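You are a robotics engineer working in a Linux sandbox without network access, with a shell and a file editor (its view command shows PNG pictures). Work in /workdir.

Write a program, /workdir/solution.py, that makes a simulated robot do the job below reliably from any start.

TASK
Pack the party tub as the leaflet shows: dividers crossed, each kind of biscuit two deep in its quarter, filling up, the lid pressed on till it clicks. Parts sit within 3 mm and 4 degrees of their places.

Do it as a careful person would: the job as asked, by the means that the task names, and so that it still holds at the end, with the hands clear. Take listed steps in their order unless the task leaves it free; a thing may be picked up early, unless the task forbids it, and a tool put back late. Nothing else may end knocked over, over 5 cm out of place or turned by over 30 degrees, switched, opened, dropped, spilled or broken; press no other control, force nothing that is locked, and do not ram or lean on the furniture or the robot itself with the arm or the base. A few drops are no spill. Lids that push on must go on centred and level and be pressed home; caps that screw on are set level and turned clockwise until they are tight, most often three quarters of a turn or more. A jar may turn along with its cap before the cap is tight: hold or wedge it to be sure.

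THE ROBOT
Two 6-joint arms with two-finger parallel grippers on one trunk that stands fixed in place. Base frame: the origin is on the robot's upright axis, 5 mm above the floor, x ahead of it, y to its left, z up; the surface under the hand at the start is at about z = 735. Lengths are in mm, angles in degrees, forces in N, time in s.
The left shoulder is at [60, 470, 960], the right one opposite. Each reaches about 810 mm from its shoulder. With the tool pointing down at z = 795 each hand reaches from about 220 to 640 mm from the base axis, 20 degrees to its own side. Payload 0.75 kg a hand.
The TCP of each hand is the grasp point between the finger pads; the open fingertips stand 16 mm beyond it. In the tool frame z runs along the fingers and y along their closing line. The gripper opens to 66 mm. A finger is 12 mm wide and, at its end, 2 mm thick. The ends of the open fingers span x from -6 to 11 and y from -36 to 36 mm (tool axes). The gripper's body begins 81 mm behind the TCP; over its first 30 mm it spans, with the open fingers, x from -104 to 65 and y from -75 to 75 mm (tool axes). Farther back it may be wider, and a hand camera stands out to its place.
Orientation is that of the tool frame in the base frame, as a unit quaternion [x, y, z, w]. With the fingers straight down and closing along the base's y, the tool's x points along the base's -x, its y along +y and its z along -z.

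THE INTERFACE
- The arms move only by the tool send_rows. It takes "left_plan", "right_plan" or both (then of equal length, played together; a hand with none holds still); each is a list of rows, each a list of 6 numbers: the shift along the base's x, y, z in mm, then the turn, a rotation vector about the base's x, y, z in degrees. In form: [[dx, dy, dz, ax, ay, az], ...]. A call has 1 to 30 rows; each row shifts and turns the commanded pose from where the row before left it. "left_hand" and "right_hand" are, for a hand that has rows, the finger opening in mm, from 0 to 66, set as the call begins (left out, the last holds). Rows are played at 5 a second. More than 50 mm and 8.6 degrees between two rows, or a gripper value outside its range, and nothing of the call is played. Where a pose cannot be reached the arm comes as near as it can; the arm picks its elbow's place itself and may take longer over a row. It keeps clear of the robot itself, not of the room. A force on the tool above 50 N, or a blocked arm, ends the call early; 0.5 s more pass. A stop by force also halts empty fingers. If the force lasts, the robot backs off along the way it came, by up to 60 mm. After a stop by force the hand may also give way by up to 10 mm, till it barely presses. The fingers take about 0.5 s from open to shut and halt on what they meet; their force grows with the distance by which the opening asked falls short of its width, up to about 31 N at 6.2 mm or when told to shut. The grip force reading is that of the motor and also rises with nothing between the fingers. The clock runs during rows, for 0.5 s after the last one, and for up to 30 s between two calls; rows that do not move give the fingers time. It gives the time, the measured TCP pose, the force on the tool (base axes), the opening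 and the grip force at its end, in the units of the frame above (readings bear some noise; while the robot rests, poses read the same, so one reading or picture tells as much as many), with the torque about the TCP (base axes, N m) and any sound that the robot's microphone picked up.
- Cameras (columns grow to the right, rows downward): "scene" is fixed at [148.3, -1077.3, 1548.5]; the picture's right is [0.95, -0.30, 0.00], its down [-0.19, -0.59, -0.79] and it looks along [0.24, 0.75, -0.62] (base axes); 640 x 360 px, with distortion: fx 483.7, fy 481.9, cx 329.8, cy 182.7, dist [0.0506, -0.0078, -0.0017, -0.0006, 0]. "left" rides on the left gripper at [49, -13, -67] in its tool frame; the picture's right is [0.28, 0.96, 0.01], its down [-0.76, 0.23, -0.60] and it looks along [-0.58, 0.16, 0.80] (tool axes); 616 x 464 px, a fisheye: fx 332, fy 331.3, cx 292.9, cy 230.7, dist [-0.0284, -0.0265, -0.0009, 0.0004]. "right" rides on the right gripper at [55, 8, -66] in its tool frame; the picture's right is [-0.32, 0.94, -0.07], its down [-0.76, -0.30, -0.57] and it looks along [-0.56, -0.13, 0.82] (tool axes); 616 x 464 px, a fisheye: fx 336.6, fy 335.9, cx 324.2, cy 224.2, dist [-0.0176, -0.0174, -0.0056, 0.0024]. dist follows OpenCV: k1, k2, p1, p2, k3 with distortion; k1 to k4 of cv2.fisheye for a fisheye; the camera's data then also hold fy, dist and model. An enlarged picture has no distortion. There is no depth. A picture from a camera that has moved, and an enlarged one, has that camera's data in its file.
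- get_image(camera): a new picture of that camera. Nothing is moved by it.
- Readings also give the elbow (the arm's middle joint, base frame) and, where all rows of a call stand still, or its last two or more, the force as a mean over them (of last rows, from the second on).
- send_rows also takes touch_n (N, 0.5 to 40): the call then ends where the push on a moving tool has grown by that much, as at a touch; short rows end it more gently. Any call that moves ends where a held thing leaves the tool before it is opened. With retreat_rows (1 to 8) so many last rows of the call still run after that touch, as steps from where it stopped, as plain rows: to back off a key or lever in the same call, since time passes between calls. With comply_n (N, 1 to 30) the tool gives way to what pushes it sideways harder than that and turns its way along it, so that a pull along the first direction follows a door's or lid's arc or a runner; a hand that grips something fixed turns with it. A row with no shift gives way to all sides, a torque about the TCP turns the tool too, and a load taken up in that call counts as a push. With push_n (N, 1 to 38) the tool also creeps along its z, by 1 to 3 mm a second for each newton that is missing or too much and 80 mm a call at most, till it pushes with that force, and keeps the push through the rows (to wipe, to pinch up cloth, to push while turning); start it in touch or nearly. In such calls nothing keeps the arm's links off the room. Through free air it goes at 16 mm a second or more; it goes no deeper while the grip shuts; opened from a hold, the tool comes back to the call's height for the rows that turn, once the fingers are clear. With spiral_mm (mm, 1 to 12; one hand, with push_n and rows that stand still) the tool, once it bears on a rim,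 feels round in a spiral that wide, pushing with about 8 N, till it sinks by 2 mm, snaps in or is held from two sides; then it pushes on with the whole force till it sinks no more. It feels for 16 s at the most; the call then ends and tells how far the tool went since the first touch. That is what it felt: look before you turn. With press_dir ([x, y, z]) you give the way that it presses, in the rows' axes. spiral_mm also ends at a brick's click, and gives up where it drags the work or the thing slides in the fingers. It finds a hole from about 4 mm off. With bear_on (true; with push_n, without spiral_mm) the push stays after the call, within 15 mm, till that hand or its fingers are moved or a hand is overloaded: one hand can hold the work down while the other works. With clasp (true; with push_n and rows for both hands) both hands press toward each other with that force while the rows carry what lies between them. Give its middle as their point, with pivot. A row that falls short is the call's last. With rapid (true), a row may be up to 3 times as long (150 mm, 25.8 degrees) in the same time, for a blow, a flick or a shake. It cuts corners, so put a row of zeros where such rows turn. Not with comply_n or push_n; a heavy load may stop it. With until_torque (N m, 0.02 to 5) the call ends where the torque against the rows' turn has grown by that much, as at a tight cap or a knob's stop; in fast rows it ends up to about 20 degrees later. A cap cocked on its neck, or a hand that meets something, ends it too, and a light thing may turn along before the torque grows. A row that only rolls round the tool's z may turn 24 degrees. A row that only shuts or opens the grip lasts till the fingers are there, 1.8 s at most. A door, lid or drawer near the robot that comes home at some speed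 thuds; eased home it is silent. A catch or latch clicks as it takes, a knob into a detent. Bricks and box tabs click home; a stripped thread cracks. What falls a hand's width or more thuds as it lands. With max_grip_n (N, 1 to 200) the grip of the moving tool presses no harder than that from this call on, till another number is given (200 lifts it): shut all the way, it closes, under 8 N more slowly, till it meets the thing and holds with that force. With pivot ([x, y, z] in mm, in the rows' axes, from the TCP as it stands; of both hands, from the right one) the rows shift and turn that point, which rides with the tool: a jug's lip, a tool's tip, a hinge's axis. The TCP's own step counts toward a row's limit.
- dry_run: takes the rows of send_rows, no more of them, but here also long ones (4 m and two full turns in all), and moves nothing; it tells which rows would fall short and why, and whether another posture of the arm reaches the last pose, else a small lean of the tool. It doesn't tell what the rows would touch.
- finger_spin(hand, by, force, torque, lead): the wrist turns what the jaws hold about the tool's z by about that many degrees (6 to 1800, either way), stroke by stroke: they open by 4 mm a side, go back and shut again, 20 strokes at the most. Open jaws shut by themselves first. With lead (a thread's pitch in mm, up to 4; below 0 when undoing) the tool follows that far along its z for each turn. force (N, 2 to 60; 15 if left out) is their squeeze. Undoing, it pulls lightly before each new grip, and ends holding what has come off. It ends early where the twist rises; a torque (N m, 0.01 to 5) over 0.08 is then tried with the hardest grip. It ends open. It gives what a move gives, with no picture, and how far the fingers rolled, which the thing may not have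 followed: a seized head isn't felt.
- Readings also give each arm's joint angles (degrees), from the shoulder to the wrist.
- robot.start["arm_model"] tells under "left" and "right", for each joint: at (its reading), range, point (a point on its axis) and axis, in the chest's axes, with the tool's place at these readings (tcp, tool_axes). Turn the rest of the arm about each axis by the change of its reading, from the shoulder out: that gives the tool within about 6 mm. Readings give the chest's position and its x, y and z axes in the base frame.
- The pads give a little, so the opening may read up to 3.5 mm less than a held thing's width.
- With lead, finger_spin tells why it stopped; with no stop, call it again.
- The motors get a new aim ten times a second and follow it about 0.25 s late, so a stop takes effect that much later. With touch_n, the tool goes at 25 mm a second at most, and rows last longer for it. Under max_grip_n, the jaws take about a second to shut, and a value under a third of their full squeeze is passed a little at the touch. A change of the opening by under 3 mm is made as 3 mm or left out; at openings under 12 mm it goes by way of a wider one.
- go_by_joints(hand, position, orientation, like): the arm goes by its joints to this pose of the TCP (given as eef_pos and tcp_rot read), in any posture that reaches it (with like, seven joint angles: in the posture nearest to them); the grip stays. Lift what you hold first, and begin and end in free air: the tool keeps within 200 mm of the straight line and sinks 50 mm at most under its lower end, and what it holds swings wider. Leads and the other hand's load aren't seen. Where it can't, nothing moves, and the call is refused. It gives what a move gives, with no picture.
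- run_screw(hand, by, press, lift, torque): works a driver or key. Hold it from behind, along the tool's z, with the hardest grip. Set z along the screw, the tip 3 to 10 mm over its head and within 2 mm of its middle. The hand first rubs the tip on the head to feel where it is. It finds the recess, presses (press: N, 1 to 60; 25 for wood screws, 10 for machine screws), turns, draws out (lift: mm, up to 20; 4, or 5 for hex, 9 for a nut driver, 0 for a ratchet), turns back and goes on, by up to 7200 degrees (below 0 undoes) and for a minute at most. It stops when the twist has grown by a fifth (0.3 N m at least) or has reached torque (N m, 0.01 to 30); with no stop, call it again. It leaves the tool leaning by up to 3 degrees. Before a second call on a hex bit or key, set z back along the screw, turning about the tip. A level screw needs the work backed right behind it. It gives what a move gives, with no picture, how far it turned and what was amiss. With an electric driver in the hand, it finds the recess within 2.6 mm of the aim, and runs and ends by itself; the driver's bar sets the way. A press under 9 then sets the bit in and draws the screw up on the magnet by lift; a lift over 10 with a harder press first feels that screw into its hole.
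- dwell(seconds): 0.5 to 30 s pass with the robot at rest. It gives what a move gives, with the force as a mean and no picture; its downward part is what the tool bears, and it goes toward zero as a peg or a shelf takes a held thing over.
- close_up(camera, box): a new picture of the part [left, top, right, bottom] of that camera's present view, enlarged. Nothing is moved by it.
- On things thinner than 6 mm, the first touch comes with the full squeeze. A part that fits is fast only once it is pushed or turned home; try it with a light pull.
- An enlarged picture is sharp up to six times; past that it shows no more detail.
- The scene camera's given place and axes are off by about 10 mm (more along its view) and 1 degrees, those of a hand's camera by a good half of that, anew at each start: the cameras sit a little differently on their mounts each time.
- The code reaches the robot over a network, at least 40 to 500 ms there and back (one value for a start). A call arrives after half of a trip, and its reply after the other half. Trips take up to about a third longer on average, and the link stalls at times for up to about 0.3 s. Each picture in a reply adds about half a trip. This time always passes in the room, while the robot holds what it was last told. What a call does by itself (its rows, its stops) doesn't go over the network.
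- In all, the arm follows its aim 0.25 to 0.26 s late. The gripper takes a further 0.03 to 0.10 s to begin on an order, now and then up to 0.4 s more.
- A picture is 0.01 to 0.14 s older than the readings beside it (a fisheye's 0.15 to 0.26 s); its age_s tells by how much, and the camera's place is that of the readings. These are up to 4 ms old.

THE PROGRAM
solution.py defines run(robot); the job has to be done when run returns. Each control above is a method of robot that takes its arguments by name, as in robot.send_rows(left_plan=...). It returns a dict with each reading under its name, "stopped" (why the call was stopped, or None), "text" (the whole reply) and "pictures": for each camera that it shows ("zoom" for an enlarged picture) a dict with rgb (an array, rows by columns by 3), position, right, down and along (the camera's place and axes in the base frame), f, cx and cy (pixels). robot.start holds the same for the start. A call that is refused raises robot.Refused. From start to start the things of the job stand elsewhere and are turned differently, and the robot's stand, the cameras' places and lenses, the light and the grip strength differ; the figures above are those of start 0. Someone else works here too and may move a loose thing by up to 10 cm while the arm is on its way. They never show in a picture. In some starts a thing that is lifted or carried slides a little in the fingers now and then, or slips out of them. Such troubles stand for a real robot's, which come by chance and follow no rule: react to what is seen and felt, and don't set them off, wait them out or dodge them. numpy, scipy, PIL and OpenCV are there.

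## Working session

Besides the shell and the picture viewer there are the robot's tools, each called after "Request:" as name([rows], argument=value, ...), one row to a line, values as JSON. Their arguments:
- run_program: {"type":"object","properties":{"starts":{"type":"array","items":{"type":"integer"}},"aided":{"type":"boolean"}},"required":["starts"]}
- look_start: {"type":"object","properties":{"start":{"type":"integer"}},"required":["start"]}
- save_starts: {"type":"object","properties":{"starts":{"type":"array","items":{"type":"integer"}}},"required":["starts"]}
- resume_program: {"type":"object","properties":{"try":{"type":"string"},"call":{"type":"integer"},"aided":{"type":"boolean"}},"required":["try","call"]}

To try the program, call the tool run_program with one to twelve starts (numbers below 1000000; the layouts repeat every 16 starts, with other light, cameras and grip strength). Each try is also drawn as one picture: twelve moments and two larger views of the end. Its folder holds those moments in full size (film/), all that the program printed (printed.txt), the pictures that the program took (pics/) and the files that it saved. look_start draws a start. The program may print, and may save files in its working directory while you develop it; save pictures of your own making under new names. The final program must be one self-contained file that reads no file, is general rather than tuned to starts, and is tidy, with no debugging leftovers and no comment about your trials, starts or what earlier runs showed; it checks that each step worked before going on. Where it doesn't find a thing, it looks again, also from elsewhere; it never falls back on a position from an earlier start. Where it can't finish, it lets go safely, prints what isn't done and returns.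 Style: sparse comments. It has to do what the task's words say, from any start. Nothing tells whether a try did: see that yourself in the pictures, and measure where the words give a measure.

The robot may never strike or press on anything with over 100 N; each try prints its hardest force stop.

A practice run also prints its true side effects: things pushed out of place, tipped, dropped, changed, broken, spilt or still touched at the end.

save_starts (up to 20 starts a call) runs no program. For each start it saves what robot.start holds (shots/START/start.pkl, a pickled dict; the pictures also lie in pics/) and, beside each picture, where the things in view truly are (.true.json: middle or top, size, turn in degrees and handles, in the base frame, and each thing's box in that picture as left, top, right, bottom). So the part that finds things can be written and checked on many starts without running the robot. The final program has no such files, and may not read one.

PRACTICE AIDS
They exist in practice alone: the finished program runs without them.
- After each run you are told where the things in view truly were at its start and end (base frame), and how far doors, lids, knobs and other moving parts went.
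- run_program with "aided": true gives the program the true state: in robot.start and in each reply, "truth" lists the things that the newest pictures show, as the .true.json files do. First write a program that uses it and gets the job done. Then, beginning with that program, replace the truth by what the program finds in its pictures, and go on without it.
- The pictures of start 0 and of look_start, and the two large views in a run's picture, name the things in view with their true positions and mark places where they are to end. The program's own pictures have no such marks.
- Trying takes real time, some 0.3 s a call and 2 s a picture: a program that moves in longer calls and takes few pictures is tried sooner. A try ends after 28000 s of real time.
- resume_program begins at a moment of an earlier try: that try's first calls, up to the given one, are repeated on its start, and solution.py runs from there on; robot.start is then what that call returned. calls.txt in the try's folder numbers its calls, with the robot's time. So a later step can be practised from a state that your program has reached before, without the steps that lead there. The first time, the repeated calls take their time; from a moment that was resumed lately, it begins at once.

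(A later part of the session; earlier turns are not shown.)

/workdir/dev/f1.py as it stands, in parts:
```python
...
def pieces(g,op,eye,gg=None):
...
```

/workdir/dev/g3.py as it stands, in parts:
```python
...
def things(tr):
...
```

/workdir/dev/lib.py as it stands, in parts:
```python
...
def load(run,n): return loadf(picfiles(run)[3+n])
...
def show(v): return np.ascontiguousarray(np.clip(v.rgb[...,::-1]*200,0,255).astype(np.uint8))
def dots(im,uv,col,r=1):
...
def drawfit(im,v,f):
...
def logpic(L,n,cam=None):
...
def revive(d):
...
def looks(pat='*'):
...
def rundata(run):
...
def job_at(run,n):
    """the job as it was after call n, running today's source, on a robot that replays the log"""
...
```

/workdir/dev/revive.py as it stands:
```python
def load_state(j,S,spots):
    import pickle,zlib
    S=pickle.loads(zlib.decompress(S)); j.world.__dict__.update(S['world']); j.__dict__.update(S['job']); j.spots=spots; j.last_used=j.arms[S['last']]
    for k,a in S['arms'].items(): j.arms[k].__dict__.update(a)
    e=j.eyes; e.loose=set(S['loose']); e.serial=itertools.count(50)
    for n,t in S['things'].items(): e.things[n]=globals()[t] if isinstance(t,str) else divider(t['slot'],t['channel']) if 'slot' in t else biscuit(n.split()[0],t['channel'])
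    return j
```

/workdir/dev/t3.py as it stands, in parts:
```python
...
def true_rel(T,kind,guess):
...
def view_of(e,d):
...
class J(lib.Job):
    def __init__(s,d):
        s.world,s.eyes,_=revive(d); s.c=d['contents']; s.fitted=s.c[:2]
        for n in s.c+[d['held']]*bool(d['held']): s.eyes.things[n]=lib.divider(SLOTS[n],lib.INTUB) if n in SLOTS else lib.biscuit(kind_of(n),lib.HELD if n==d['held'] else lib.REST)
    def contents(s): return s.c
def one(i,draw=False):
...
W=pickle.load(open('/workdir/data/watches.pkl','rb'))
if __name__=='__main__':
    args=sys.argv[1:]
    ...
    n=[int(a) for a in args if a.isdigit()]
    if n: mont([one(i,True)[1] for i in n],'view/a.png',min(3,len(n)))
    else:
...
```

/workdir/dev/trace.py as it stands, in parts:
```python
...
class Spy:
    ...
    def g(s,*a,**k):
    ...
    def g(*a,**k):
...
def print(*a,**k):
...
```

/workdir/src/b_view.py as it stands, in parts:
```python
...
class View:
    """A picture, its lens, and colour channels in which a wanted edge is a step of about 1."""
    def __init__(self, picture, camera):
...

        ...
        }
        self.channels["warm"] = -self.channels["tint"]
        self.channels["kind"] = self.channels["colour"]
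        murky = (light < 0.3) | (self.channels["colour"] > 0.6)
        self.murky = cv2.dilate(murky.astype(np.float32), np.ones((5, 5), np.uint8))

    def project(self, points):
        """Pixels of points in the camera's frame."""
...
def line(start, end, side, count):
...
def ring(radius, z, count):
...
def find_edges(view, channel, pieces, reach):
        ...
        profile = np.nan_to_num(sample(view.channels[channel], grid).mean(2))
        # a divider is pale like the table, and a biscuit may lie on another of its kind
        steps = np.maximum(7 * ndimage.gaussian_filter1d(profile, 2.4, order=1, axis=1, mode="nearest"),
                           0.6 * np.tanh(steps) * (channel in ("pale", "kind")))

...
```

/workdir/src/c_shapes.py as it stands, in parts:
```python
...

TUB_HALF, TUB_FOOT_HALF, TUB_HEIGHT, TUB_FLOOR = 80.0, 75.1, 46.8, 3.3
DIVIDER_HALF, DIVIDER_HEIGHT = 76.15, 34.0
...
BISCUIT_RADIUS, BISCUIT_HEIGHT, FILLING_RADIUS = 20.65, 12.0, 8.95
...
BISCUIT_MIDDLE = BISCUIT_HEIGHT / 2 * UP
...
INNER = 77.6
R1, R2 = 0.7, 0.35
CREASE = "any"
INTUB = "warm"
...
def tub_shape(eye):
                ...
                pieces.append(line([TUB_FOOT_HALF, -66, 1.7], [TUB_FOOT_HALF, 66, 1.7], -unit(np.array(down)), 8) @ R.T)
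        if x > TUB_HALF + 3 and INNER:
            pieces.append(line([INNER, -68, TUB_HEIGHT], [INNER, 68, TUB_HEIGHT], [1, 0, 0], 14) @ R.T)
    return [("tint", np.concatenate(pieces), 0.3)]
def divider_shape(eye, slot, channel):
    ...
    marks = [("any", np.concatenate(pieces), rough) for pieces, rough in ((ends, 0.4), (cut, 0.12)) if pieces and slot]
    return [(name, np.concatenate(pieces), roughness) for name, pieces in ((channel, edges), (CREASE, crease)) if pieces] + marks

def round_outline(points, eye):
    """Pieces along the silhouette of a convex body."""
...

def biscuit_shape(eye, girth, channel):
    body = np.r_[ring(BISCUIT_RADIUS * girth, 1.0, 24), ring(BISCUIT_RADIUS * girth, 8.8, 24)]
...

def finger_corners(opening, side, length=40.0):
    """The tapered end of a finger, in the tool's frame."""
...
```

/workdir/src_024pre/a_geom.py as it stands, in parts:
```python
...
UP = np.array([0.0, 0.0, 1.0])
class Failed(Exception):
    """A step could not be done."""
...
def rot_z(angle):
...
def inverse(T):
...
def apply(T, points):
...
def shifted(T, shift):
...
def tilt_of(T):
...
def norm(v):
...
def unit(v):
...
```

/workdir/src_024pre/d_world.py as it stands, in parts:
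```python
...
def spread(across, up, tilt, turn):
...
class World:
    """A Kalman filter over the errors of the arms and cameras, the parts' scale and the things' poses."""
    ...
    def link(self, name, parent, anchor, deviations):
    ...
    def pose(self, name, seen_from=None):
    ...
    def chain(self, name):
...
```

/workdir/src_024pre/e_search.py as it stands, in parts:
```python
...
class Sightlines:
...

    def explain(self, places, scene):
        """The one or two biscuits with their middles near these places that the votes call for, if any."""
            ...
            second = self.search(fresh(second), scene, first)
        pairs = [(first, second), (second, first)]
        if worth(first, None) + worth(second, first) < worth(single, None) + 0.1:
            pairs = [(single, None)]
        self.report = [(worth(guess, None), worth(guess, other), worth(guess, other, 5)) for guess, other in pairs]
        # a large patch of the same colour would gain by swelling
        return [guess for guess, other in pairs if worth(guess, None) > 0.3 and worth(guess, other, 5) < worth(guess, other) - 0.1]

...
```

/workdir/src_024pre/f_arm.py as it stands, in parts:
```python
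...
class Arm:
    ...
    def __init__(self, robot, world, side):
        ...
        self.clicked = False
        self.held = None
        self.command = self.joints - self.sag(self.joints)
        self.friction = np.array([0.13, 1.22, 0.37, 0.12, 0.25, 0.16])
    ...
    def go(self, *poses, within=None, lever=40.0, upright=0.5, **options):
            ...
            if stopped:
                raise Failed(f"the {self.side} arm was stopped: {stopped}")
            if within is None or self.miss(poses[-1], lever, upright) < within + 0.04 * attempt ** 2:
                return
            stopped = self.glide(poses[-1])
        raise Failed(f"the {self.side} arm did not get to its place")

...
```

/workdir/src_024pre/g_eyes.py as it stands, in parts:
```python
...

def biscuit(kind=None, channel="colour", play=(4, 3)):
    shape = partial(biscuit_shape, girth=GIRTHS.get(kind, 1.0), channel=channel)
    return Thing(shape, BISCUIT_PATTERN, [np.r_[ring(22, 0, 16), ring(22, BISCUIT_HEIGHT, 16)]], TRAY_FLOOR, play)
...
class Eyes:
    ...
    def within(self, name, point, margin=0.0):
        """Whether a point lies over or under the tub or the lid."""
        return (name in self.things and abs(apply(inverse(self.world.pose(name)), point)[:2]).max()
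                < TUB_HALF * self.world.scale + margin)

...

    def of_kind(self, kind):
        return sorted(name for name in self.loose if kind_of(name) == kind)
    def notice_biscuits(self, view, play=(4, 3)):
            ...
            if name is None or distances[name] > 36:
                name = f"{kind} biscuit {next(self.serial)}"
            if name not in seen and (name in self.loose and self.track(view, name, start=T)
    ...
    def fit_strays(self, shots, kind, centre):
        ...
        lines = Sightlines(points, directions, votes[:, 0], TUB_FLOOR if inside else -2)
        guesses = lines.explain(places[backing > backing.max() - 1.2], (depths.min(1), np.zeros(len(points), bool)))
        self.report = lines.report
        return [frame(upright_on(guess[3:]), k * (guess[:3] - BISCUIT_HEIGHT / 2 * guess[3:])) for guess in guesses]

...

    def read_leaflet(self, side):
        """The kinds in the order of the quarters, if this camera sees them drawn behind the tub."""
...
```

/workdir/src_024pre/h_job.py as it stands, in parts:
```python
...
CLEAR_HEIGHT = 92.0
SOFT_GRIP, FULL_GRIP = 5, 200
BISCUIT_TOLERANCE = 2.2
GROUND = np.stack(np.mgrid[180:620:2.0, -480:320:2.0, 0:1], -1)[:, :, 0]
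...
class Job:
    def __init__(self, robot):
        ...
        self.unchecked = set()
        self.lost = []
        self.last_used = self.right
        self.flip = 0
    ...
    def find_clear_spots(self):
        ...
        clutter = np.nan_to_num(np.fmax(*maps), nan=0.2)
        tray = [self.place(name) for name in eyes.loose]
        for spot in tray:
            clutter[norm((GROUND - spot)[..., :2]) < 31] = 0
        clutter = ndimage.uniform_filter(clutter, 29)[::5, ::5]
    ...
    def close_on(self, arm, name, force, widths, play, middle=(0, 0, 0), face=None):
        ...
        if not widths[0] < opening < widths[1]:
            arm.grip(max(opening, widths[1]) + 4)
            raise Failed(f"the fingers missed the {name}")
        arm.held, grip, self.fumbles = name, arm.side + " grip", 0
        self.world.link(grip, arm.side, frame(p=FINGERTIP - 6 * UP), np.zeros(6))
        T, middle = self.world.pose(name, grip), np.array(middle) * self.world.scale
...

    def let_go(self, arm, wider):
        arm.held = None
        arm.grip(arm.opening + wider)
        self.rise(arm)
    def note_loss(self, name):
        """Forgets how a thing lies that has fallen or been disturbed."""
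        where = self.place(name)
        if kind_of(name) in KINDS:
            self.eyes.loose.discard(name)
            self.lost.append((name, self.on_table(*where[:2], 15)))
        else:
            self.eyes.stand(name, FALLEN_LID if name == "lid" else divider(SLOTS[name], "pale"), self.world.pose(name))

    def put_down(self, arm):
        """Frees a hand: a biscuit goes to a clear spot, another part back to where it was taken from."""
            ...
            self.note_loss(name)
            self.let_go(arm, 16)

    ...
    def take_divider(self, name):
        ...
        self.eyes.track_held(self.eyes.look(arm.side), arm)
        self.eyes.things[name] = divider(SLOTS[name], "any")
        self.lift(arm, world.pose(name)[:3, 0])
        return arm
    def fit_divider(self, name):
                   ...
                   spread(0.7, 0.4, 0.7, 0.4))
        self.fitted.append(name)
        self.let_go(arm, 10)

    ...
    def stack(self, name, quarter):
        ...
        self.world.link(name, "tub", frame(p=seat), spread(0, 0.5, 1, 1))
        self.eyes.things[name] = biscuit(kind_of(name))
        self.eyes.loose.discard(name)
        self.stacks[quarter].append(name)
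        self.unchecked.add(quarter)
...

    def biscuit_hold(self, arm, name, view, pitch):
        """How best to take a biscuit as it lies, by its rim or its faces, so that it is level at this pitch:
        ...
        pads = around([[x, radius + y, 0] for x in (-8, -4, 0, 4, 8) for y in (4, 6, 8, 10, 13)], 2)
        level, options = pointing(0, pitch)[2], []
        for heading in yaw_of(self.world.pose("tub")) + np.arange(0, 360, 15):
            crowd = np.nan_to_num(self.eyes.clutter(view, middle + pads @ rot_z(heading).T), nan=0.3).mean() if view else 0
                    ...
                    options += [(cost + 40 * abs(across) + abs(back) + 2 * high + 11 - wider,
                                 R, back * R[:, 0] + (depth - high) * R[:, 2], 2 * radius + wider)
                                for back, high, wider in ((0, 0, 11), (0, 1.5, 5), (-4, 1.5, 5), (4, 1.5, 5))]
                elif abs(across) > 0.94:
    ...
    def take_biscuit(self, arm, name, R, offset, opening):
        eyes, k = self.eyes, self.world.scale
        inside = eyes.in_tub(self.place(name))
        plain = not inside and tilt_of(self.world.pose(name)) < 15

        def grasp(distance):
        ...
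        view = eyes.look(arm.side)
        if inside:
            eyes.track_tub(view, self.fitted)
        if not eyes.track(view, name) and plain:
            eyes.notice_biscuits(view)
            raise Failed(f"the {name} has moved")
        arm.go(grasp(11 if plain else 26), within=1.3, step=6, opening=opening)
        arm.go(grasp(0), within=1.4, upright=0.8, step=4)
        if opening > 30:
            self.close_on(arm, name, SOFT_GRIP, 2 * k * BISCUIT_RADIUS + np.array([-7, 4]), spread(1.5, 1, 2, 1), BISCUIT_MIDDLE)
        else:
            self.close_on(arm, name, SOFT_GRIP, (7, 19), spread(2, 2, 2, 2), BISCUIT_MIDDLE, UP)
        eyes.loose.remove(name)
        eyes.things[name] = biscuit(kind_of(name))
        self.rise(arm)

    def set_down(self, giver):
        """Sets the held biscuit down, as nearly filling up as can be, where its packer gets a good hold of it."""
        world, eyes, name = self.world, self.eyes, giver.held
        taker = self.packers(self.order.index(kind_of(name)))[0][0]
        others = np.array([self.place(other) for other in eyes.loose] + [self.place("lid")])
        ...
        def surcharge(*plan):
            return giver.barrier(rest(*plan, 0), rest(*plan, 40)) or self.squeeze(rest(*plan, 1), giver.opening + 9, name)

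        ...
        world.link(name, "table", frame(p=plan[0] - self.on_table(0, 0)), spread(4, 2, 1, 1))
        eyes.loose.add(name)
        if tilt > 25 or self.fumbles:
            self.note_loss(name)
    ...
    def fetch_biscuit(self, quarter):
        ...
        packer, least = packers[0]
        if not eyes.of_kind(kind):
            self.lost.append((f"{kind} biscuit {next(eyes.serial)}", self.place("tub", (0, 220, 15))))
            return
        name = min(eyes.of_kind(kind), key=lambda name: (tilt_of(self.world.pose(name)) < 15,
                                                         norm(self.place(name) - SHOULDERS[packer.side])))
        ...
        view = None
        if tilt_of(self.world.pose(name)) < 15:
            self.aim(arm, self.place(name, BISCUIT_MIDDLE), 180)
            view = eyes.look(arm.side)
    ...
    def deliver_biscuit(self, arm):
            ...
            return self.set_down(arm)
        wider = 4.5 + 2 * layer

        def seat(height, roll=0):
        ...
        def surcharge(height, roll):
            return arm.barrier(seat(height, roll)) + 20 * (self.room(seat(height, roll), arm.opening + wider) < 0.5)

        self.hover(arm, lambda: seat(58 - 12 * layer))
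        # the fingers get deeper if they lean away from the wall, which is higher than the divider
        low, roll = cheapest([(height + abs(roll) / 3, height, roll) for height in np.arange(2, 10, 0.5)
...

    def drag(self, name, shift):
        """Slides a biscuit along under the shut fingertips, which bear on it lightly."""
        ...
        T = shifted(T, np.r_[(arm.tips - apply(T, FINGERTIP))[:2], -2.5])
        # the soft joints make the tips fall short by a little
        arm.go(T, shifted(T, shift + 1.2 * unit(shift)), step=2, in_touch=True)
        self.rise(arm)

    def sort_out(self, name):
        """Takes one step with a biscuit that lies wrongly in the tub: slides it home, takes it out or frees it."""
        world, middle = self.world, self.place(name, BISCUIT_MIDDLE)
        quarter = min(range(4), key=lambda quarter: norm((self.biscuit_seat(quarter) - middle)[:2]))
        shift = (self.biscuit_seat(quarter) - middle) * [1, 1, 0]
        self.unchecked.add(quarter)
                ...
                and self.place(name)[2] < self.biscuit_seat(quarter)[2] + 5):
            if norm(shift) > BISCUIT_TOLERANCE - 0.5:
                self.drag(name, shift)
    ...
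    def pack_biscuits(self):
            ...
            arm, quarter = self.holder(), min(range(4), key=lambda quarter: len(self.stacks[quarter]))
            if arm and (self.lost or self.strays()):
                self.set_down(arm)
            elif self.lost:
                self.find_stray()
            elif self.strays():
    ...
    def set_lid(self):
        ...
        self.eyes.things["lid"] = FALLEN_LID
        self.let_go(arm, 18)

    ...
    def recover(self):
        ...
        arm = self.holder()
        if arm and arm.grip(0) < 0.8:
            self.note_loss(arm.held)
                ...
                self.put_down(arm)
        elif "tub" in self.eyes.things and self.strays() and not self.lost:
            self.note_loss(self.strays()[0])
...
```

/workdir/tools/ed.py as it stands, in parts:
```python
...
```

```bash
cd /workdir && ls runs/021_start37; python - <<'EOF'
import sys; sys.path.insert(0,'tools')
from ed import *
sub('src/c_shapes.py','R1, R2 = 0.7, 0.35\n','BULGE = 0.0\n')
between('src/c_shapes.py','def biscuit_shape','def finger_corners','''def biscuit_shape(eye, stretch, channel):
    body = np.r_[ring(BISCUIT_RADIUS, 1.0, 24), ring(BISCUIT_RADIUS, 8.8, 24)]
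    outline = [(channel, round_outline(body @ stretch, eye), 0.7)]
    if unit(eye)[2] > 0.45:
        outline.append(("any", round_outline(ring(FILLING_RADIUS, 9.5, 16) @ stretch, eye), 0.35))
    return outline


''')
sub('src/g_eyes.py','''def biscuit(kind=None, channel="colour", play=(4, 3)):
    shape = partial(biscuit_shape, girth=GIRTHS.get(kind, 1.0), channel=channel)''','''def biscuit(kind=None, channel="colour", play=(4, 3), squash=0.0):
    girth = GIRTHS.get(kind, 1.0)
    shape = partial(biscuit_shape, stretch=np.diag([girth, girth, 1]) - squash, channel=channel)''')
sub('dev/t3.py',"    def contents","""        if d['held']:
            y=s.world.pose(d['held'],d['side'])[1,:3]; q=max(1-(d['opening'][d['side']]+1.3)/(2*BISCUIT_RADIUS*s.world.scale),0)
            s.eyes.things[d['held']]=lib.biscuit(kind_of(d['held']),lib.HELD,squash=q*((1+lib.BULGE)*np.outer(y,y)-lib.BULGE*np.eye(3)))
    def contents""")
EOF
export OMP_NUM_THREADS=1 OPENBLAS_NUM_THREADS=1
for v in 'BULGE=0' 'BULGE=.5' ; do echo "$v"; python dev/t3.py "$v"; done
```

```text
calls.txt
film
film.png
log.pkl
pics
printed.txt
solution.py
trace.txt
views.pkl
BULGE=0
mean [ 0.18 -0.05  1.19  1.00  0.17 -0.14  1.02  1.00] 
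std  [ 0.67  0.58  0.68  0.00  0.68  0.58  0.58  0.00] 
pct 50/90/97 [ 0.73  1.38  1.64] >1.5: 8
   pand [ 0.01 -0.17  1.18] [ 0.45  0.70  0.51]   butt [ 0.31  0.02  0.94] [ 0.59  0.65  0.48]   choc [-0.00 -0.22  1.18] [ 0.72  0.48  0.52]   stra [ 0.33 -0.19  0.82] [ 0.81  0.45  0.70]
64str 2.2 -0.3 0.8; 60str 2.1 0.2 1.0; 59bur 0.6 1.7 1.6; 6bur 1.6 -0.1 1.8; 97str 1.6 0.1 0.8; 127bur -0.2 -1.5 0.8; 46par 0.2 1.5 0.6; 29bul 1.3 0.7 0.3; 110chr 1.5 -0.0 1.0; 100bur 1.1 -1.0 1.3; 39par -0.8 -1.2 2.2; 42par -0.2 -1.4 1.9
BULGE=.5
mean [ 0.14 -0.06  1.06  1.00  0.12 -0.16  0.88  1.00] 
std  [ 0.66  0.58  0.77  0.00  0.68  0.59  0.71  0.00] 
pct 50/90/97 [ 0.72  1.43  1.62] >1.5: 9
   pand [ 0.00 -0.17  1.15] [ 0.43  0.70  0.50]   butt [ 0.29  0.02  0.90] [ 0.60  0.65  0.50]   choc [-0.02 -0.22  1.15] [ 0.72  0.49  0.54]   stra [ 0.17 -0.25  0.38] [ 0.81  0.46  0.86]
64str 2.1 -0.3 0.5; 59bur 0.6 1.7 1.5; 6bur 1.6 -0.1 1.8; 128str -1.3 -0.9 0.2; 60str 1.6 0.1 0.7; 33str -1.3 -0.9 -1.9; 127bur -0.3 -1.6 0.6; 97str 1.6 0.1 0.6; 46par 0.2 1.5 0.6; 110chr 1.5 -0.0 1.0; 39par -0.8 -1.2 2.1; 29bul 1.3 0.7 0.2
```

```bash
cd /workdir && cat > dev/t5.py <<'EOF'
# accuracy of the check after a placement
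from t3 import *
def chk(i,draw=False):
    a,b,c=W[i]; j=J(c); w,e=j.world,j.eyes; arm=e.arms[c['side']]; v=view_of(e,c); e.look=lambda *x:v; j.aim=lambda *a,**k:None; fits=[]
    fade=w.fade; w.fade=lambda n,*a:None if n=='tub' and a[0]==1 else fade(n,*a); j.locate=lambda *a:None
    w.accept=lambda v,n,f:(fits.append(f),lib.World.accept(w,v,n,f))
    try: r=j.look_into_tub(arm,(0,0))
    except lib.Failed: r=[]
    est=apply(w.pose(b['held'],'tub'),BISCUIT_MIDDLE*w.scale); t=true_rel(c['truth'],b['held'][:4],est)
    x=unit((est-w.pose(v.camera,'tub')[:3,3])*[1,1,0]); s=np.sign(est[:2])
    o=np.r_[(est-t)@np.c_[x,np.cross(x,UP),UP],(est-t)[:2]*s,b['held'] in r,sum(n in r for n in SLOTS),est[2]>15]
    if not draw: return o
    im=show(v)
    for f in fits: drawfit(im,v,f)
    cv2.putText(im,f"{i} {b['held'][:2]} {np.round(o[:3],1)}",(5,20),0,.6,(0,0,255),2); return im
if __name__=='__main__':
    args=sys.argv[1:]
    for p in [a for a in args if not a.isdigit()]: exec(open(p).read() if p.endswith('.py') else p,lib.__dict__)
    n=[int(a) for a in args if a.isdigit()]
    if n: mont([chk(i,True) for i in n],'view/a.png',min(3,len(n)))
    else:
        with Pool(2) as P: A=np.array(P.map(chk,range(len(W))))
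        e=norm(A[:,:2]); g=(e<8)&(A[:,5]>0)
        print(g.sum(),'mean',A[g].mean(0),'\nstd ',A[g].std(0),'\npct 50/90/97',np.percentile(e[g],[50,90,97]))
        for l in (0,1):
          for k in KINDS: m=np.array([kind_of(x[1]['held'])==k for x in W])&g&(A[:,7]==l); print('  ',k[:4],A[m,:2].mean(0),A[m,:2].std(0),end='')
          print()
        print('; '.join(f'{i}{W[i][1]["held"][:2]}{W[i][1]["side"][0]} {A[i,0]:.1f} {A[i,1]:.1f} {A[i,5]:.0f}' for i in np.argsort(-e)[:10]))
EOF
export OMP_NUM_THREADS=1 OPENBLAS_NUM_THREADS=1
for v in 'INTUB="any";INNER=0' 'BULGE=0' ; do echo "$v"; python dev/t5.py "$v"; done
```

```text
INTUB="any";INNER=0
130 mean [ 0.48  0.06 -0.61  0.16  0.28  1.00  1.88  0.44] 
std  [ 0.53  0.55  0.37  0.60  0.58  0.00  0.33  0.50] 
pct 50/90/97 [ 0.78  1.32  1.69]
   pand [ 0.46  0.16] [ 0.57  0.62]   butt [ 0.26  0.13] [ 0.55  0.46]   choc [ 0.72  0.03] [ 0.35  0.55]   stra [ 0.67 -0.29] [ 0.58  0.47]
   pand [ 0.60  0.25] [ 0.38  0.62]   butt [ 0.11  0.21] [ 0.47  0.46]   choc [ 0.46  0.09] [ 0.45  0.60]   stra [ 0.45  0.06] [ 0.47  0.38]
128str 1.7 -0.4 1; 94chr 1.6 -0.7 1; 90chr 1.4 -1.0 1; 53par 1.3 1.1 1; 38str 1.5 -0.8 1; 42par 0.6 1.5 1; 60str 1.5 -0.4 1; 51bur 0.8 1.3 1; 77par 1.4 -0.7 1; 85str 1.4 -0.6 1
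BULGE=0
130 mean [ 0.45  0.04 -0.61  0.14  0.29  1.00  1.59  0.44] 
std  [ 0.53  0.54  0.37  0.60  0.56  0.00  0.52  0.50] 
pct 50/90/97 [ 0.72  1.34  1.67]
   pand [ 0.42  0.13] [ 0.56  0.60]   butt [ 0.25  0.12] [ 0.54  0.47]   choc [ 0.69 -0.00] [ 0.39  0.50]   stra [ 0.68 -0.31] [ 0.57  0.48]
   pand [ 0.56  0.22] [ 0.39  0.64]   butt [ 0.05  0.21] [ 0.45  0.44]   choc [ 0.44  0.08] [ 0.45  0.60]   stra [ 0.45  0.03] [ 0.48  0.40]
128str 1.7 -0.4 1; 94chr 1.5 -0.7 1; 38str 1.5 -0.8 1; 53par 1.3 1.1 1; 60str 1.6 -0.4 1; 90chr 1.4 -0.9 1; 51bur 0.9 1.3 1; 42par 0.6 1.5 1; 85str 1.4 -0.6 1; 77par 1.3 -0.5 1
```

```bash
cd /workdir && python - <<'EOF'
import sys; sys.path.insert(0,'tools')
from ed import *
sub('src/c_shapes.py','BULGE = 0.0\n','BULGE = 0.0\nZ = 1.0, 8.8, 9.5\nFALL = ("pale",)\n')
sub('src/c_shapes.py','ring(BISCUIT_RADIUS, 1.0, 24), ring(BISCUIT_RADIUS, 8.8, 24)','ring(BISCUIT_RADIUS, Z[0], 24), ring(BISCUIT_RADIUS, Z[1], 24)')
sub('src/c_shapes.py','ring(FILLING_RADIUS, 9.5, 16)','ring(FILLING_RADIUS, Z[2], 16)')
sub('src/b_view.py','channel in ("pale", "kind")','channel in FALL')
EOF
export OMP_NUM_THREADS=1 OPENBLAS_NUM_THREADS=1
for v in 'FALL=("pale","warm");Z=2,9.8,10.5' 'FALL=("pale","warm");Z=1.4,10.2,10.9' ; do echo "$v"; python dev/t5.py "$v"; done;  python dev/t3.py 'FALL=("pale","warm");Z=2,9.8,10.5'; sed -n 1,100p src/e_search.py | grep -n -i "BISCUIT_PATTERN" -A6
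```

```text
FALL=("pale","warm");Z=2,9.8,10.5
130 mean [ 0.28  0.05 -0.67  0.08  0.21  1.00  1.97  0.44] 
std  [ 0.52  0.54  0.37  0.55  0.54  0.00  0.17  0.50] 
pct 50/90/97 [ 0.70  1.24  1.49]
   pand [ 0.22  0.14] [ 0.57  0.59]   butt [ 0.09  0.13] [ 0.55  0.47]   choc [ 0.48  0.05] [ 0.35  0.54]   stra [ 0.53 -0.29] [ 0.57  0.47]
   pand [ 0.33  0.21] [ 0.35  0.64]   butt [-0.04  0.20] [ 0.46  0.45]   choc [ 0.27  0.08] [ 0.43  0.59]   stra [ 0.31  0.04] [ 0.48  0.39]
128str 1.6 -0.4 1; 38str 1.3 -0.8 1; 42par 0.4 1.5 1; 90chr 1.2 -0.9 1; 51bur 0.7 1.3 1; 60str 1.4 -0.3 1; 85str 1.3 -0.6 1; 53par 1.0 1.0 1; 78chr 0.7 1.1 1; 77par 1.1 -0.6 1
FALL=("pale","warm");Z=1.4,10.2,10.9
130 mean [ 0.22  0.05 -0.70  0.06  0.19  1.00  1.97  0.44] 
std  [ 0.52  0.54  0.37  0.53  0.54  0.00  0.17  0.50] 
pct 50/90/97 [ 0.67  1.23  1.44]
   pand [ 0.15  0.14] [ 0.56  0.60]   butt [ 0.05  0.12] [ 0.55  0.48]   choc [ 0.42  0.05] [ 0.35  0.54]   stra [ 0.48 -0.28] [ 0.57  0.47]
   pand [ 0.22  0.21] [ 0.34  0.64]   butt [-0.09  0.20] [ 0.47  0.46]   choc [ 0.20  0.08] [ 0.42  0.59]   stra [ 0.25  0.05] [ 0.48  0.38]
128str 1.5 -0.4 1; 38str 1.3 -0.8 1; 42par 0.3 1.5 1; 51bur 0.7 1.3 1; 90chr 1.1 -0.9 1; 60str 1.4 -0.3 1; 85str 1.2 -0.6 1; 53par 0.9 1.0 1; 78chr 0.6 1.1 1; 95par -0.0 -1.2 1
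mean [ 0.40  0.03  0.76  1.00  0.37 -0.06  0.49  1.00] 
std  [ 0.64  0.59  0.62  0.00  0.67  0.62  0.57  0.00] 
pct 50/90/97 [ 0.83  1.49  1.83] >1.5: 14
   pand [ 0.26 -0.01  0.79] [ 0.42  0.78  0.45]   butt [ 0.47  0.06  0.22] [ 0.58  0.68  0.42]   choc [ 0.19 -0.15  0.69] [ 0.72  0.49  0.43]   stra [ 0.53 -0.14  0.30] [ 0.79  0.49  0.68]
64str 2.7 -0.0 0.3; 97str 2.0 0.3 0.4; 60str 2.0 0.1 0.2; 59bur 0.8 1.7 0.6; 6bur 1.8 -0.2 0.9; 110chr 1.8 -0.2 0.7; 46par 0.5 1.7 0.4; 41str 1.6 0.5 0.5; 50par 0.3 1.7 1.2; 100bur 1.2 -1.0 0.5; 119bur 1.0 1.2 -0.1; 127bur -0.0 -1.5 -0.1
59:BISCUIT_PATTERN = Pattern("colour", around([[[r, 0, 8], [28, 0, 5], [28, 0, 5]] for r in (12, 17)], 12), 2.0, [0])
60-
61-
62-KINDS = ("pandan", "butter", "chocolate", "strawberry")
63-# front left, front right, back right, back left: in the tub, and as drawn on the leaflet
64-QUARTERS = 39.4 * np.array([[-1, 1], [-1, -1], [1, -1], [1, 1]])
65-DRAWN_ANGLES = np.radians([198, 295, 20, 112])
```

```bash
cd /workdir && python - <<'EOF'
import sys; sys.path.insert(0,'tools')
from ed import *
c,b,g,h,f,e=('src/'+n+'.py' for n in('c_shapes','b_view','g_eyes','h_job','f_arm','e_search'))
between(c,'INNER = ','SIDES = ','')
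sub(c,'TUB_HALF, TUB_FOOT_HALF, TUB_HEIGHT, TUB_FLOOR = 80.0, 75.1, 46.8, 3.3','TUB_HALF, TUB_MOUTH_HALF, TUB_FOOT_HALF, TUB_HEIGHT, TUB_FLOOR = 80.0, 77.6, 75.1, 46.8, 3.3')
sub(c,'''        if x > TUB_HALF + 3 and INNER:
            pieces.append(line([INNER, -68, TUB_HEIGHT], [INNER, 68, TUB_HEIGHT], [1, 0, 0], 14) @ R.T)''','''        if x > TUB_HALF + 3:
            pieces.append(line([TUB_MOUTH_HALF, -68, TUB_HEIGHT], [TUB_MOUTH_HALF, 68, TUB_HEIGHT], [1, 0, 0], 14) @ R.T)''')
sub(c,'(CREASE, crease)','("any", crease)')
sub(c,'Z[0]','1.6'); sub(c,'Z[1]','9.8'); sub(c,'Z[2]','10.5')
sub(b,'''        self.channels["kind"] = self.channels["colour"]\n''','')
sub(b,'channel in FALL','channel in ("pale", "warm")')
sub(b,'# a divider is pale like the table, and a biscuit may lie on another of its kind','# a divider has much the colour of the table, so any edge counts for something')
sub(h,'''self.eyes.things[name] = divider(SLOTS[name], "any")
        self.lift''','''self.eyes.things[name] = divider(SLOTS[name], "any")
        self.lift''')
sub(h,'''        self.fitted.append(name)
        self.let_go(arm, 10)''','''        self.eyes.things[name] = divider(SLOTS[name], "warm")
        self.fitted.append(name)
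        self.let_go(arm, 12)''')
sub(h,'''    def let_go(self, arm, wider):
        arm.held = None
        arm.grip(arm.opening + wider)''','''    def let_go(self, arm, opening):
        arm.held = None
        arm.grip(opening)''')
sub(h,'self.let_go(arm, 16)','self.let_go(arm, arm.opening + 16)')
sub(h,'self.let_go(arm, 18)','self.let_go(arm, arm.opening + 18)')
sub(h,'SOFT_GRIP, FULL_GRIP = 5, 200\nBISCUIT_TOLERANCE = 2.2','SOFT_GRIP, FULL_GRIP = 4, 200\nPAD_GIVE = 1.1\nLAYER_TOLERANCES = 1.8, 2.2')
sub(h,'''        self.lost = []\n''','''        self.last_seen = None\n''')
sub(h,'''        arm.held, grip, self.fumbles = name, arm.side + " grip", 0''','''        arm.held, arm.span, grip, self.fumbles = name, opening, arm.side + " grip", 0''')
sub(h,'''            arm.grip(max(opening, widths[1]) + 4)
''','''            arm.grip(max(opening, widths[1]) + 4)
            self.fumbles += 1
            self.note_loss(name)
''')
sub(h,'''        where = self.place(name)
        if kind_of(name) in KINDS:
            self.eyes.loose.discard(name)
            self.lost.append((name, self.on_table(*where[:2], 15)))
''','''        if kind_of(name) in KINDS:
            self.last_seen = self.on_table(*self.place(name)[:2], 15)
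            self.eyes.loose.discard(name)
            self.stacks = [[other for other in stack if other != name] for stack in self.stacks]
''')
# ---- arm
sub(f,'''        self.held = None
''','''        self.held, self.span = None, 0.0
''')
sub(f,'''                raise Failed(f"the {self.side} arm was stopped: {stopped}")
''','''                raise Failed(f"the {self.side} arm was stopped: {stopped}")
            if self.held and self.opening < self.span / 2:
                raise Failed(f"the {self.held} has left the fingers")
''')
sub(f,'''                return
            stopped = self.glide(poses[-1])''','''                return
            if self.reply[self.side + "_mean force"][2] > 10:
                break
            stopped = self.glide(poses[-1])''')
# ---- take
between(h,'''        if not eyes.track(view, name) and plain:''','''    def set_down''','''        if not eyes.track(view, name) and plain:
            self.note_loss(name)
            raise Failed(f"the {name} has moved")
        arm.go(grasp(11 if plain else 26), within=1.3, step=6, opening=opening)
        arm.go(grasp(0), within=1.4, upright=0.8, step=4)
        if opening > 30:
            width = 2 * k * BISCUIT_RADIUS
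            self.close_on(arm, name, SOFT_GRIP, (width - 9, width + 1.5), spread(1.5, 1, 2, 1), BISCUIT_MIDDLE)
        else:
            width = k * BISCUIT_HEIGHT
            self.close_on(arm, name, SOFT_GRIP, (5, 19), spread(2, 2, 2, 2), BISCUIT_MIDDLE, UP)
        across = self.world.pose(name, arm.side)[1, :3]
        eyes.things[name] = biscuit(kind_of(name), squash=max(1 - (arm.span + PAD_GIVE) / width, 0) * np.outer(across, across))
        eyes.loose.remove(name)
        self.rise(arm)

''')
sub(h,'''for back, high, wider in ((0, 0, 11), (0, 1.5, 5), (-4, 1.5, 5), (4, 1.5, 5))]''','''for back, high, wider in grips]''')
sub(h,'''back * R[:, 0] + (depth - high) * R[:, 2]''','''back * R[:, 0] + (depth - high - 0.8) * R[:, 2]''')
sub(h,'''        level, options = pointing(0, pitch)[2], []
''','''        grips = [(0, 0, 11)] + [(back, 1.5, 5) for back in ((0, 4, -4) if view else (0, 4, -4, 8, -8, 11, -11))]
        level, options = pointing(0, pitch)[2], []
''')
sub(h,'giver.opening + 9','giver.opening + 10',0)
sub(h,'''        eyes.loose.add(name)
        if tilt > 25''','''        eyes.things[name] = biscuit(kind_of(name))
        eyes.loose.add(name)
        if tilt > 25''')
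sub(h,'''        if not eyes.of_kind(kind):
            self.lost.append((f"{kind} biscuit {next(eyes.serial)}", self.place("tub", (0, 220, 15))))
            return
''','')
sub(h,'''                eyes.loose.discard(name)
                raise Failed(f"the {name} has moved")''','''                return self.note_loss(name)''')
# ---- deliver
sub(h,'''        wider = 4.5 + 2 * layer
''','''        opening = 2 * BISCUIT_RADIUS * world.scale + 3.3 + 2 * layer
''')
sub(h,'arm.opening + wider) < 0.5','opening) < 0.5')
between(h,'''        # the fingers get deeper''','''    def drag(''','''        # touching down would drag what lies below; the fingers get deeper if they lean away from the wall
        least = 3.5 + 0.25 * tilt_of(seat(0) @ world.pose(name, arm.side))
        low, roll = cheapest([(height + abs(roll) / 3, height, roll) for roll in range(-5, 6)
                              for height in np.arange(least + abs(roll) / 6, 11, 0.5)], surcharge, "the tub's floor")
        arm.go(seat(low + 13, roll), seat(low + 7, roll), within=1.5, step=10)
        self.watch(arm)
        arm.go(seat(low, roll), within=0.9, lever=20, upright=0.35, step=3)
        self.stack(name, quarter)
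        self.let_go(arm, opening)

    def check_quarter(self, quarter):
        """Measures the top biscuit of a quarter, and strikes it off the stack if it is out of place."""
        stack, arms = self.stacks[quarter], [arm for arm, _ in self.packers(quarter)]
        if stack:
            name, arm = stack[-1], self.last_used if self.last_used in arms else arms[0]
            self.world.fade(name, 1.0, spread(3.5, 0, 0, 0))
            if name not in self.look_into_tub(arm, QUARTERS[quarter] * 0.7):
                return self.note_loss(name)
            if norm((self.place(name) - self.biscuit_seat(quarter))[:2]) > LAYER_TOLERANCES[len(stack) - 1]:
                return self.eyes.loose.add(stack.pop())
        self.unchecked.remove(quarter)

    # ------------------------------------------------------------ stray biscuits

    def known(self, kind):
        held = [arm.held for arm in self.arms.values() if arm.held and kind_of(arm.held) == kind]
        return self.eyes.of_kind(kind) + self.stacks[self.order.index(kind)] + held

    def missing(self):
        return [kind for kind in KINDS if len(self.known(kind)) < 2]

    def find_stray(self, kind):
        """Finds a lost biscuit, however it lies: near where it was lost, or else anywhere on the table."""
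        eyes, where, tried = self.eyes, self.last_seen, []
        seats = sorted((self.place("tub", [*quarter, 15]) for quarter in QUARTERS), key=lambda seat: norm(seat - where))
        hideouts = [where] * (not eyes.in_tub(where)) + seats * eyes.in_tub(where, 60)
        arm = self.nearest_arm(where)
        self.aim(arm, where, 260, pitch=-15)
        for view, _ in itertools.chain([(eyes.look(arm.side), None)], self.tour()):
            eyes.track(view, "tub")
            if not self.fumbles:
                eyes.notice_biscuits(view)
            centre, radius = (self.world.pose(view.camera)[:3, 3], 200) if tried else (where, 130)
            for point in [*eyes.blobs(view, kind, self.known(kind), centre, radius), *hideouts]:
                if kind in self.missing() and all(norm(point - other) > 25 for other in tried):
                    tried.append(point)
                    self.inspect(kind, point)
            if kind not in self.missing():
                return
        raise Failed(f"a {kind} biscuit was not found")

    def inspect(self, kind, point):
        """Looks at a point from three sides, and enters the biscuits of this kind that lie there."""
        world, eyes, arm, shots = self.world, self.eyes, self.nearest_arm(point), []
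        if self.least_pitch(arm, point + [30, 0, 0]) > 36:
            return
        slants = ring(0.5, -1, 3)
        if eyes.in_tub(point, 10):
            # through the clear walls, as the dividers would be in the way
            slants = np.array([[0, 0, -1], [-0.55, 0, -1], [0, -0.55, -1]]) * np.sign(apply(inverse(world.pose("tub")), point))
            world.fade("tub", 1.0, spread(2, 0, 0, 1))
        for slant in slants:
            self.peek(arm, point, world.pose("tub")[:3, :3] @ unit(slant))
            view = eyes.look(arm.side)
            if eyes.in_tub(point, 60):
                eyes.track_tub(view, self.fitted)
            shots.append((view, world.pose("tub", view.camera)))
        poses = [world.pose("tub") @ T for T in eyes.fit_strays(shots, kind, point)]
        core = ring(16, BISCUIT_HEIGHT / 2, 12) * world.scale
        for name in self.known(kind):
            if any(eyes.biscuit_gap(name, apply(T, core)) < (25 if len(poses) > 1 else -2) for T in poses):
                self.note_loss(name)
        for T in poses[:2 - len(self.known(kind))]:
            name, parent = eyes.new_name(kind), "tub" if eyes.in_tub(T[:3, 3]) else "table"
            world.link(name, parent, inverse(world.pose(parent)) @ T, spread(1.0 if parent == "tub" else 6, 1.0, 2, 2))
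            eyes.things[name] = biscuit(kind, "any" if parent == "tub" else "colour")
            eyes.loose.add(name)

''')
sub(h,'''        # the soft joints make the tips fall short by a little
        arm.go(T, shifted(T, shift + 1.2 * unit(shift)), step=2, in_touch=True)
''','''        # the soft joints make the tips fall short
        goal = arm.tips + shift
        for _ in range(5):
            short = (goal - arm.tips) * [1, 1, 0]
            if norm(short) < 0.6:
                break
            T = shifted(T, short)
            arm.go(T, step=2, in_touch=True)
''')
sub(h,'norm(shift) > BISCUIT_TOLERANCE - 0.5','norm(shift) > LAYER_TOLERANCES[0]')
sub(h,'''            if arm and (self.lost or self.strays()):
                self.set_down(arm)
            elif self.lost:
                self.find_stray()''','''            if arm and self.strays():
                self.set_down(arm)
            elif self.missing() and not arm:
                self.find_stray(self.missing()[0])''')
sub(h,'if arm and arm.grip(0) < 0.8:','if arm and arm.grip(0) < arm.span / 2:')
sub(h,'self.strays() and not self.lost:','self.strays() and not self.missing():')
sub(h,'''        tray = [self.place(name) for name in eyes.loose]
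''','''        tray = [self.place(name) for name in eyes.loose]
        self.last_seen = np.mean(tray, 0)
''')
sub(g,'''                name = f"{kind} biscuit {next(self.serial)}"''','''                name = self.new_name(kind)''')
sub(g,'''    def of_kind(''','''    def new_name(self, kind):
        return f"{kind} biscuit {next(self.serial)}"

    def of_kind(''')
sub(g,'''        self.report = lines.report\n''','')
sub(g,'''(depths.min(1), np.zeros(len(points), bool)))''','''(depths.min(1), np.zeros(len(points), bool)),
                                0.3 if inside else 0.55)''')
sub(e,'def explain(self, places, scene):','def explain(self, places, scene, least):')
between(e,'        pairs = [(first, second)','        if worth(first','''        pairs = sorted([(first, second), (second, first)], key=lambda pair: -worth(*pair))\n''')
between(e,'        self.report','        # a large','')
sub(e,'worth(guess, None) > 0.3 and','worth(guess, None) > least and')
sub(g,'''        return (name in self.things and abs(apply(inverse(self.world.pose(name)), point)[:2]).max()
                < TUB_HALF * self.world.scale + margin)''','''        return bool(name in self.things and abs(apply(inverse(self.world.pose(name)), point)[:2]).max()
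                    < TUB_HALF * self.world.scale + margin)''')
sub('dev/t3.py',"lib.divider(SLOTS[n],lib.INTUB)","lib.divider(SLOTS[n],'warm')")
sub('dev/t3.py',"lib.biscuit(kind_of(n),lib.HELD if n==d['held'] else lib.REST)","lib.biscuit(kind_of(n))")
sub('dev/t3.py',"lib.HELD,squash=q*((1+lib.BULGE)*np.outer(y,y)-lib.BULGE*np.eye(3))","squash=q*np.outer(y,y)")
EOF
cat > dev/t6.py <<'EOF'
# rim detection round biscuits at the fetch look
import sys; sys.path.insert(0,'/workdir/dev')
from lib import *
D=[d for d in looks('02[13]_*') if d['caller']=='fetch_biscuit']; pickle.dump(D,open('data/fetch.pkl','wb')); print(len(D))
EOF
python dev/t6.py; grep -n "close_on\|grip (0" runs/023_start51/trace.txt | head -20
```

```text
72
177:[39]    close_on lower divider tips in thing [21.9  1.0 18.3] pitch 4
178:[39] == close_on right lower divider 200
179:[40]    grip (0, 200) {} -> 1.8 24.7
222:[79]    close_on upper divider tips in thing [-21.8   0.4  18.6] pitch 5
223:[79] == close_on right upper divider 200
224:[80]    grip (0, 200) {} -> 1.8 25.4
281:[113]    close_on butter biscuit 1 tips in thing [-0.7 -0.9  5.0] pitch 0
282:[113] == close_on right butter biscuit 1 5
283:[114]    grip (0, 5) {} -> 40.7 3.9
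292:[118]    grip (0,) {} -> 0.7 0.0
315:[142]    close_on butter biscuit 1 tips in thing [0.1 2.0 2.9] pitch 22
316:[142] == close_on right butter biscuit 1 5
317:[143]    grip (0, 5) {} -> 47.5 5.6
328:[158]    close_on butter biscuit 1 tips in thing [0.4 1.3 2.9] pitch 22
329:[158] == close_on right butter biscuit 1 5
330:[159]    grip (0, 5) {} -> 44.3 3.3
341:[170]    close_on butter biscuit 1 tips in thing [2.1 0.6 4.5] pitch 22
342:[170] == close_on right butter biscuit 1 5
343:[171]    grip (0, 5) {} -> 42.1 3.5
389:[250]    close_on butter biscuit 1 tips in thing [-0.7  0.9  4.6] pitch 30
```

```bash
cd /workdir && python - <<'EOF'
import sys; sys.path.insert(0,'tools')
from ed import *
c,b,g,h,f,e=('src/'+n+'.py' for n in('c_shapes','b_view','g_eyes','h_job','f_arm','e_search'))
sub(h,'''            self.fumbles += 1
            self.note_loss(name)
            raise Failed(f"the fingers missed the {name}")''','''            self.fumble(name, f"the fingers missed the {name}")''')
sub(h,'''            self.note_loss(name)
            raise Failed(f"the {name} has moved")
        arm.go(grasp(11''','''            self.fumble(name, f"the {name} has moved")
        arm.go(grasp(11''')
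sub(h,'''                return self.note_loss(name)
        self.take_biscuit''','''                self.fumble(name, f"the {name} has moved")
        self.take_biscuit''')
sub(h,'''    def put_down(''','''    def fumble(self, name, problem):
        self.fumbles += 1
        self.note_loss(name)
        raise Failed(problem)

    def put_down(''')
sub(h,'''            if not self.fumbles:
                eyes.notice''','''            if self.fumbles < 2:
                eyes.notice''')
sub(h,'''        inside = eyes.in_tub(self.place(name))
        plain = not inside and tilt_of(self.world.pose(name)) < 15
''','''        plain = self.lies_plainly(name)
''')
sub(h,'''        if inside:
            eyes.track_tub''','''        if eyes.in_tub(self.place(name)):
            eyes.track_tub''')
sub(h,'''        if tilt_of(self.world.pose(name)) < 15:
            self.aim''','''        if self.lies_plainly(name):
            self.aim''')
sub(h,'''    def biscuit_hold(''','''    def lies_plainly(self, name):
        """Whether a single picture from above is sure to show a biscuit."""
        return tilt_of(self.world.pose(name)) < 15 and not self.eyes.in_tub(self.place(name)) and self.fumbles < 3

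    def biscuit_hold(''')
sub(g,'''    def read_leaflet(''','''    def rims(self, view, middle):
        """Straight edges that pass close by a biscuit, such as the tray's rim: [heading, distance, strength]."""
        distances = BISCUIT_RADIUS * self.world.scale + np.arange(2, 14)
        points = middle + around([[d, s, 0] for d in distances for s in range(-21, 22, 3)], 36)
        clutter = np.nan_to_num(self.clutter(view, points), nan=0.3).reshape(36, len(distances), -1)
        strengths = np.percentile(clutter, 15, 2)
        return np.array([[10 * i, distances[j], strengths[i, j]] for i, j in np.ndindex(strengths.shape)])

    def read_leaflet(''')
EOF
grep -n "def around" -A5 src/*.py
cat > dev/t6.py <<'EOF'
# rim detection round biscuits at the fetch look
import sys; sys.path.insert(0,'/workdir/dev')
from lib import *
D=pickle.load(open('data/fetch.pkl','rb')); ims=[]
def draw(w,e,v,names):
  for n in names:
    mid=apply(w.pose(n),BISCUIT_MIDDLE*w.scale); C=inverse(w.pose(v.camera)); u=v.project(apply(C,mid)).astype(int)
    if not(90<u[0]<520 and 80<u[1]<380): continue
    R=e.rims(v,mid); im=show(v)
    for hd,dist,s in R[R[:,2]>.25]:
        p=v.project(apply(C,mid+np.array([[dist,-21,0],[dist,21,0]])@rot_z(hd).T)).astype(int); dots(im,p,(0,0,int(255*s)))
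    for hd in range(0,360,15):
        a=np.radians(R[:,0]-hd); c=(R[:,2]*np.clip(((20.65*w.scale+7.5)*abs(np.cos(a))+5*abs(np.sin(a))+3-R[:,1])/6,0,1)).max()
        dots(im,v.project(apply(C,mid+15*rot_z(hd)[:,0])),(0,int(255*(1-c)),int(255*c)),3)
    ims.append(im[u[1]-80:u[1]+80,u[0]-85:u[0]+85])
j=job_at('023_start51',105)
L,S=rundata('023_start51'); n=max(i for i in range(108) if L[i][0]=='get_image'); j=job_at('023_start51',n); draw(j.world,j.eyes,j.eyes.mask(View(logpic(L,n),'right')),j.eyes.loose)
for d in D[::2]:
    w,e,v=revive(d); C=inverse(w.pose(v.camera))
    names=[n for n in w.links if 'biscuit' in n and w.links[n][0]=='table']
    draw(w,e,v,[min(names,key=lambda n:norm(apply(w.pose(n,d['side']),BISCUIT_MIDDLE)[:2]))])
mont(ims[:40],'view/a.png',8,1.3)
EOF
sed -i "/^j=job_at('023_start51',105)/d" dev/t6.py; python dev/t6.py
```

```text
src/e_search.py:6:def around(points, turns):
src/e_search.py-7-    return np.concatenate([np.asarray(points, float) @ rot_z(360 * i / turns).T for i in range(turns)])
src/e_search.py-8-
src/e_search.py-9-
src/e_search.py-10-class Pattern:
src/e_search.py-11-    """Probes of three points each: one on the thing, where the channel is high, and two beside it."""
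```

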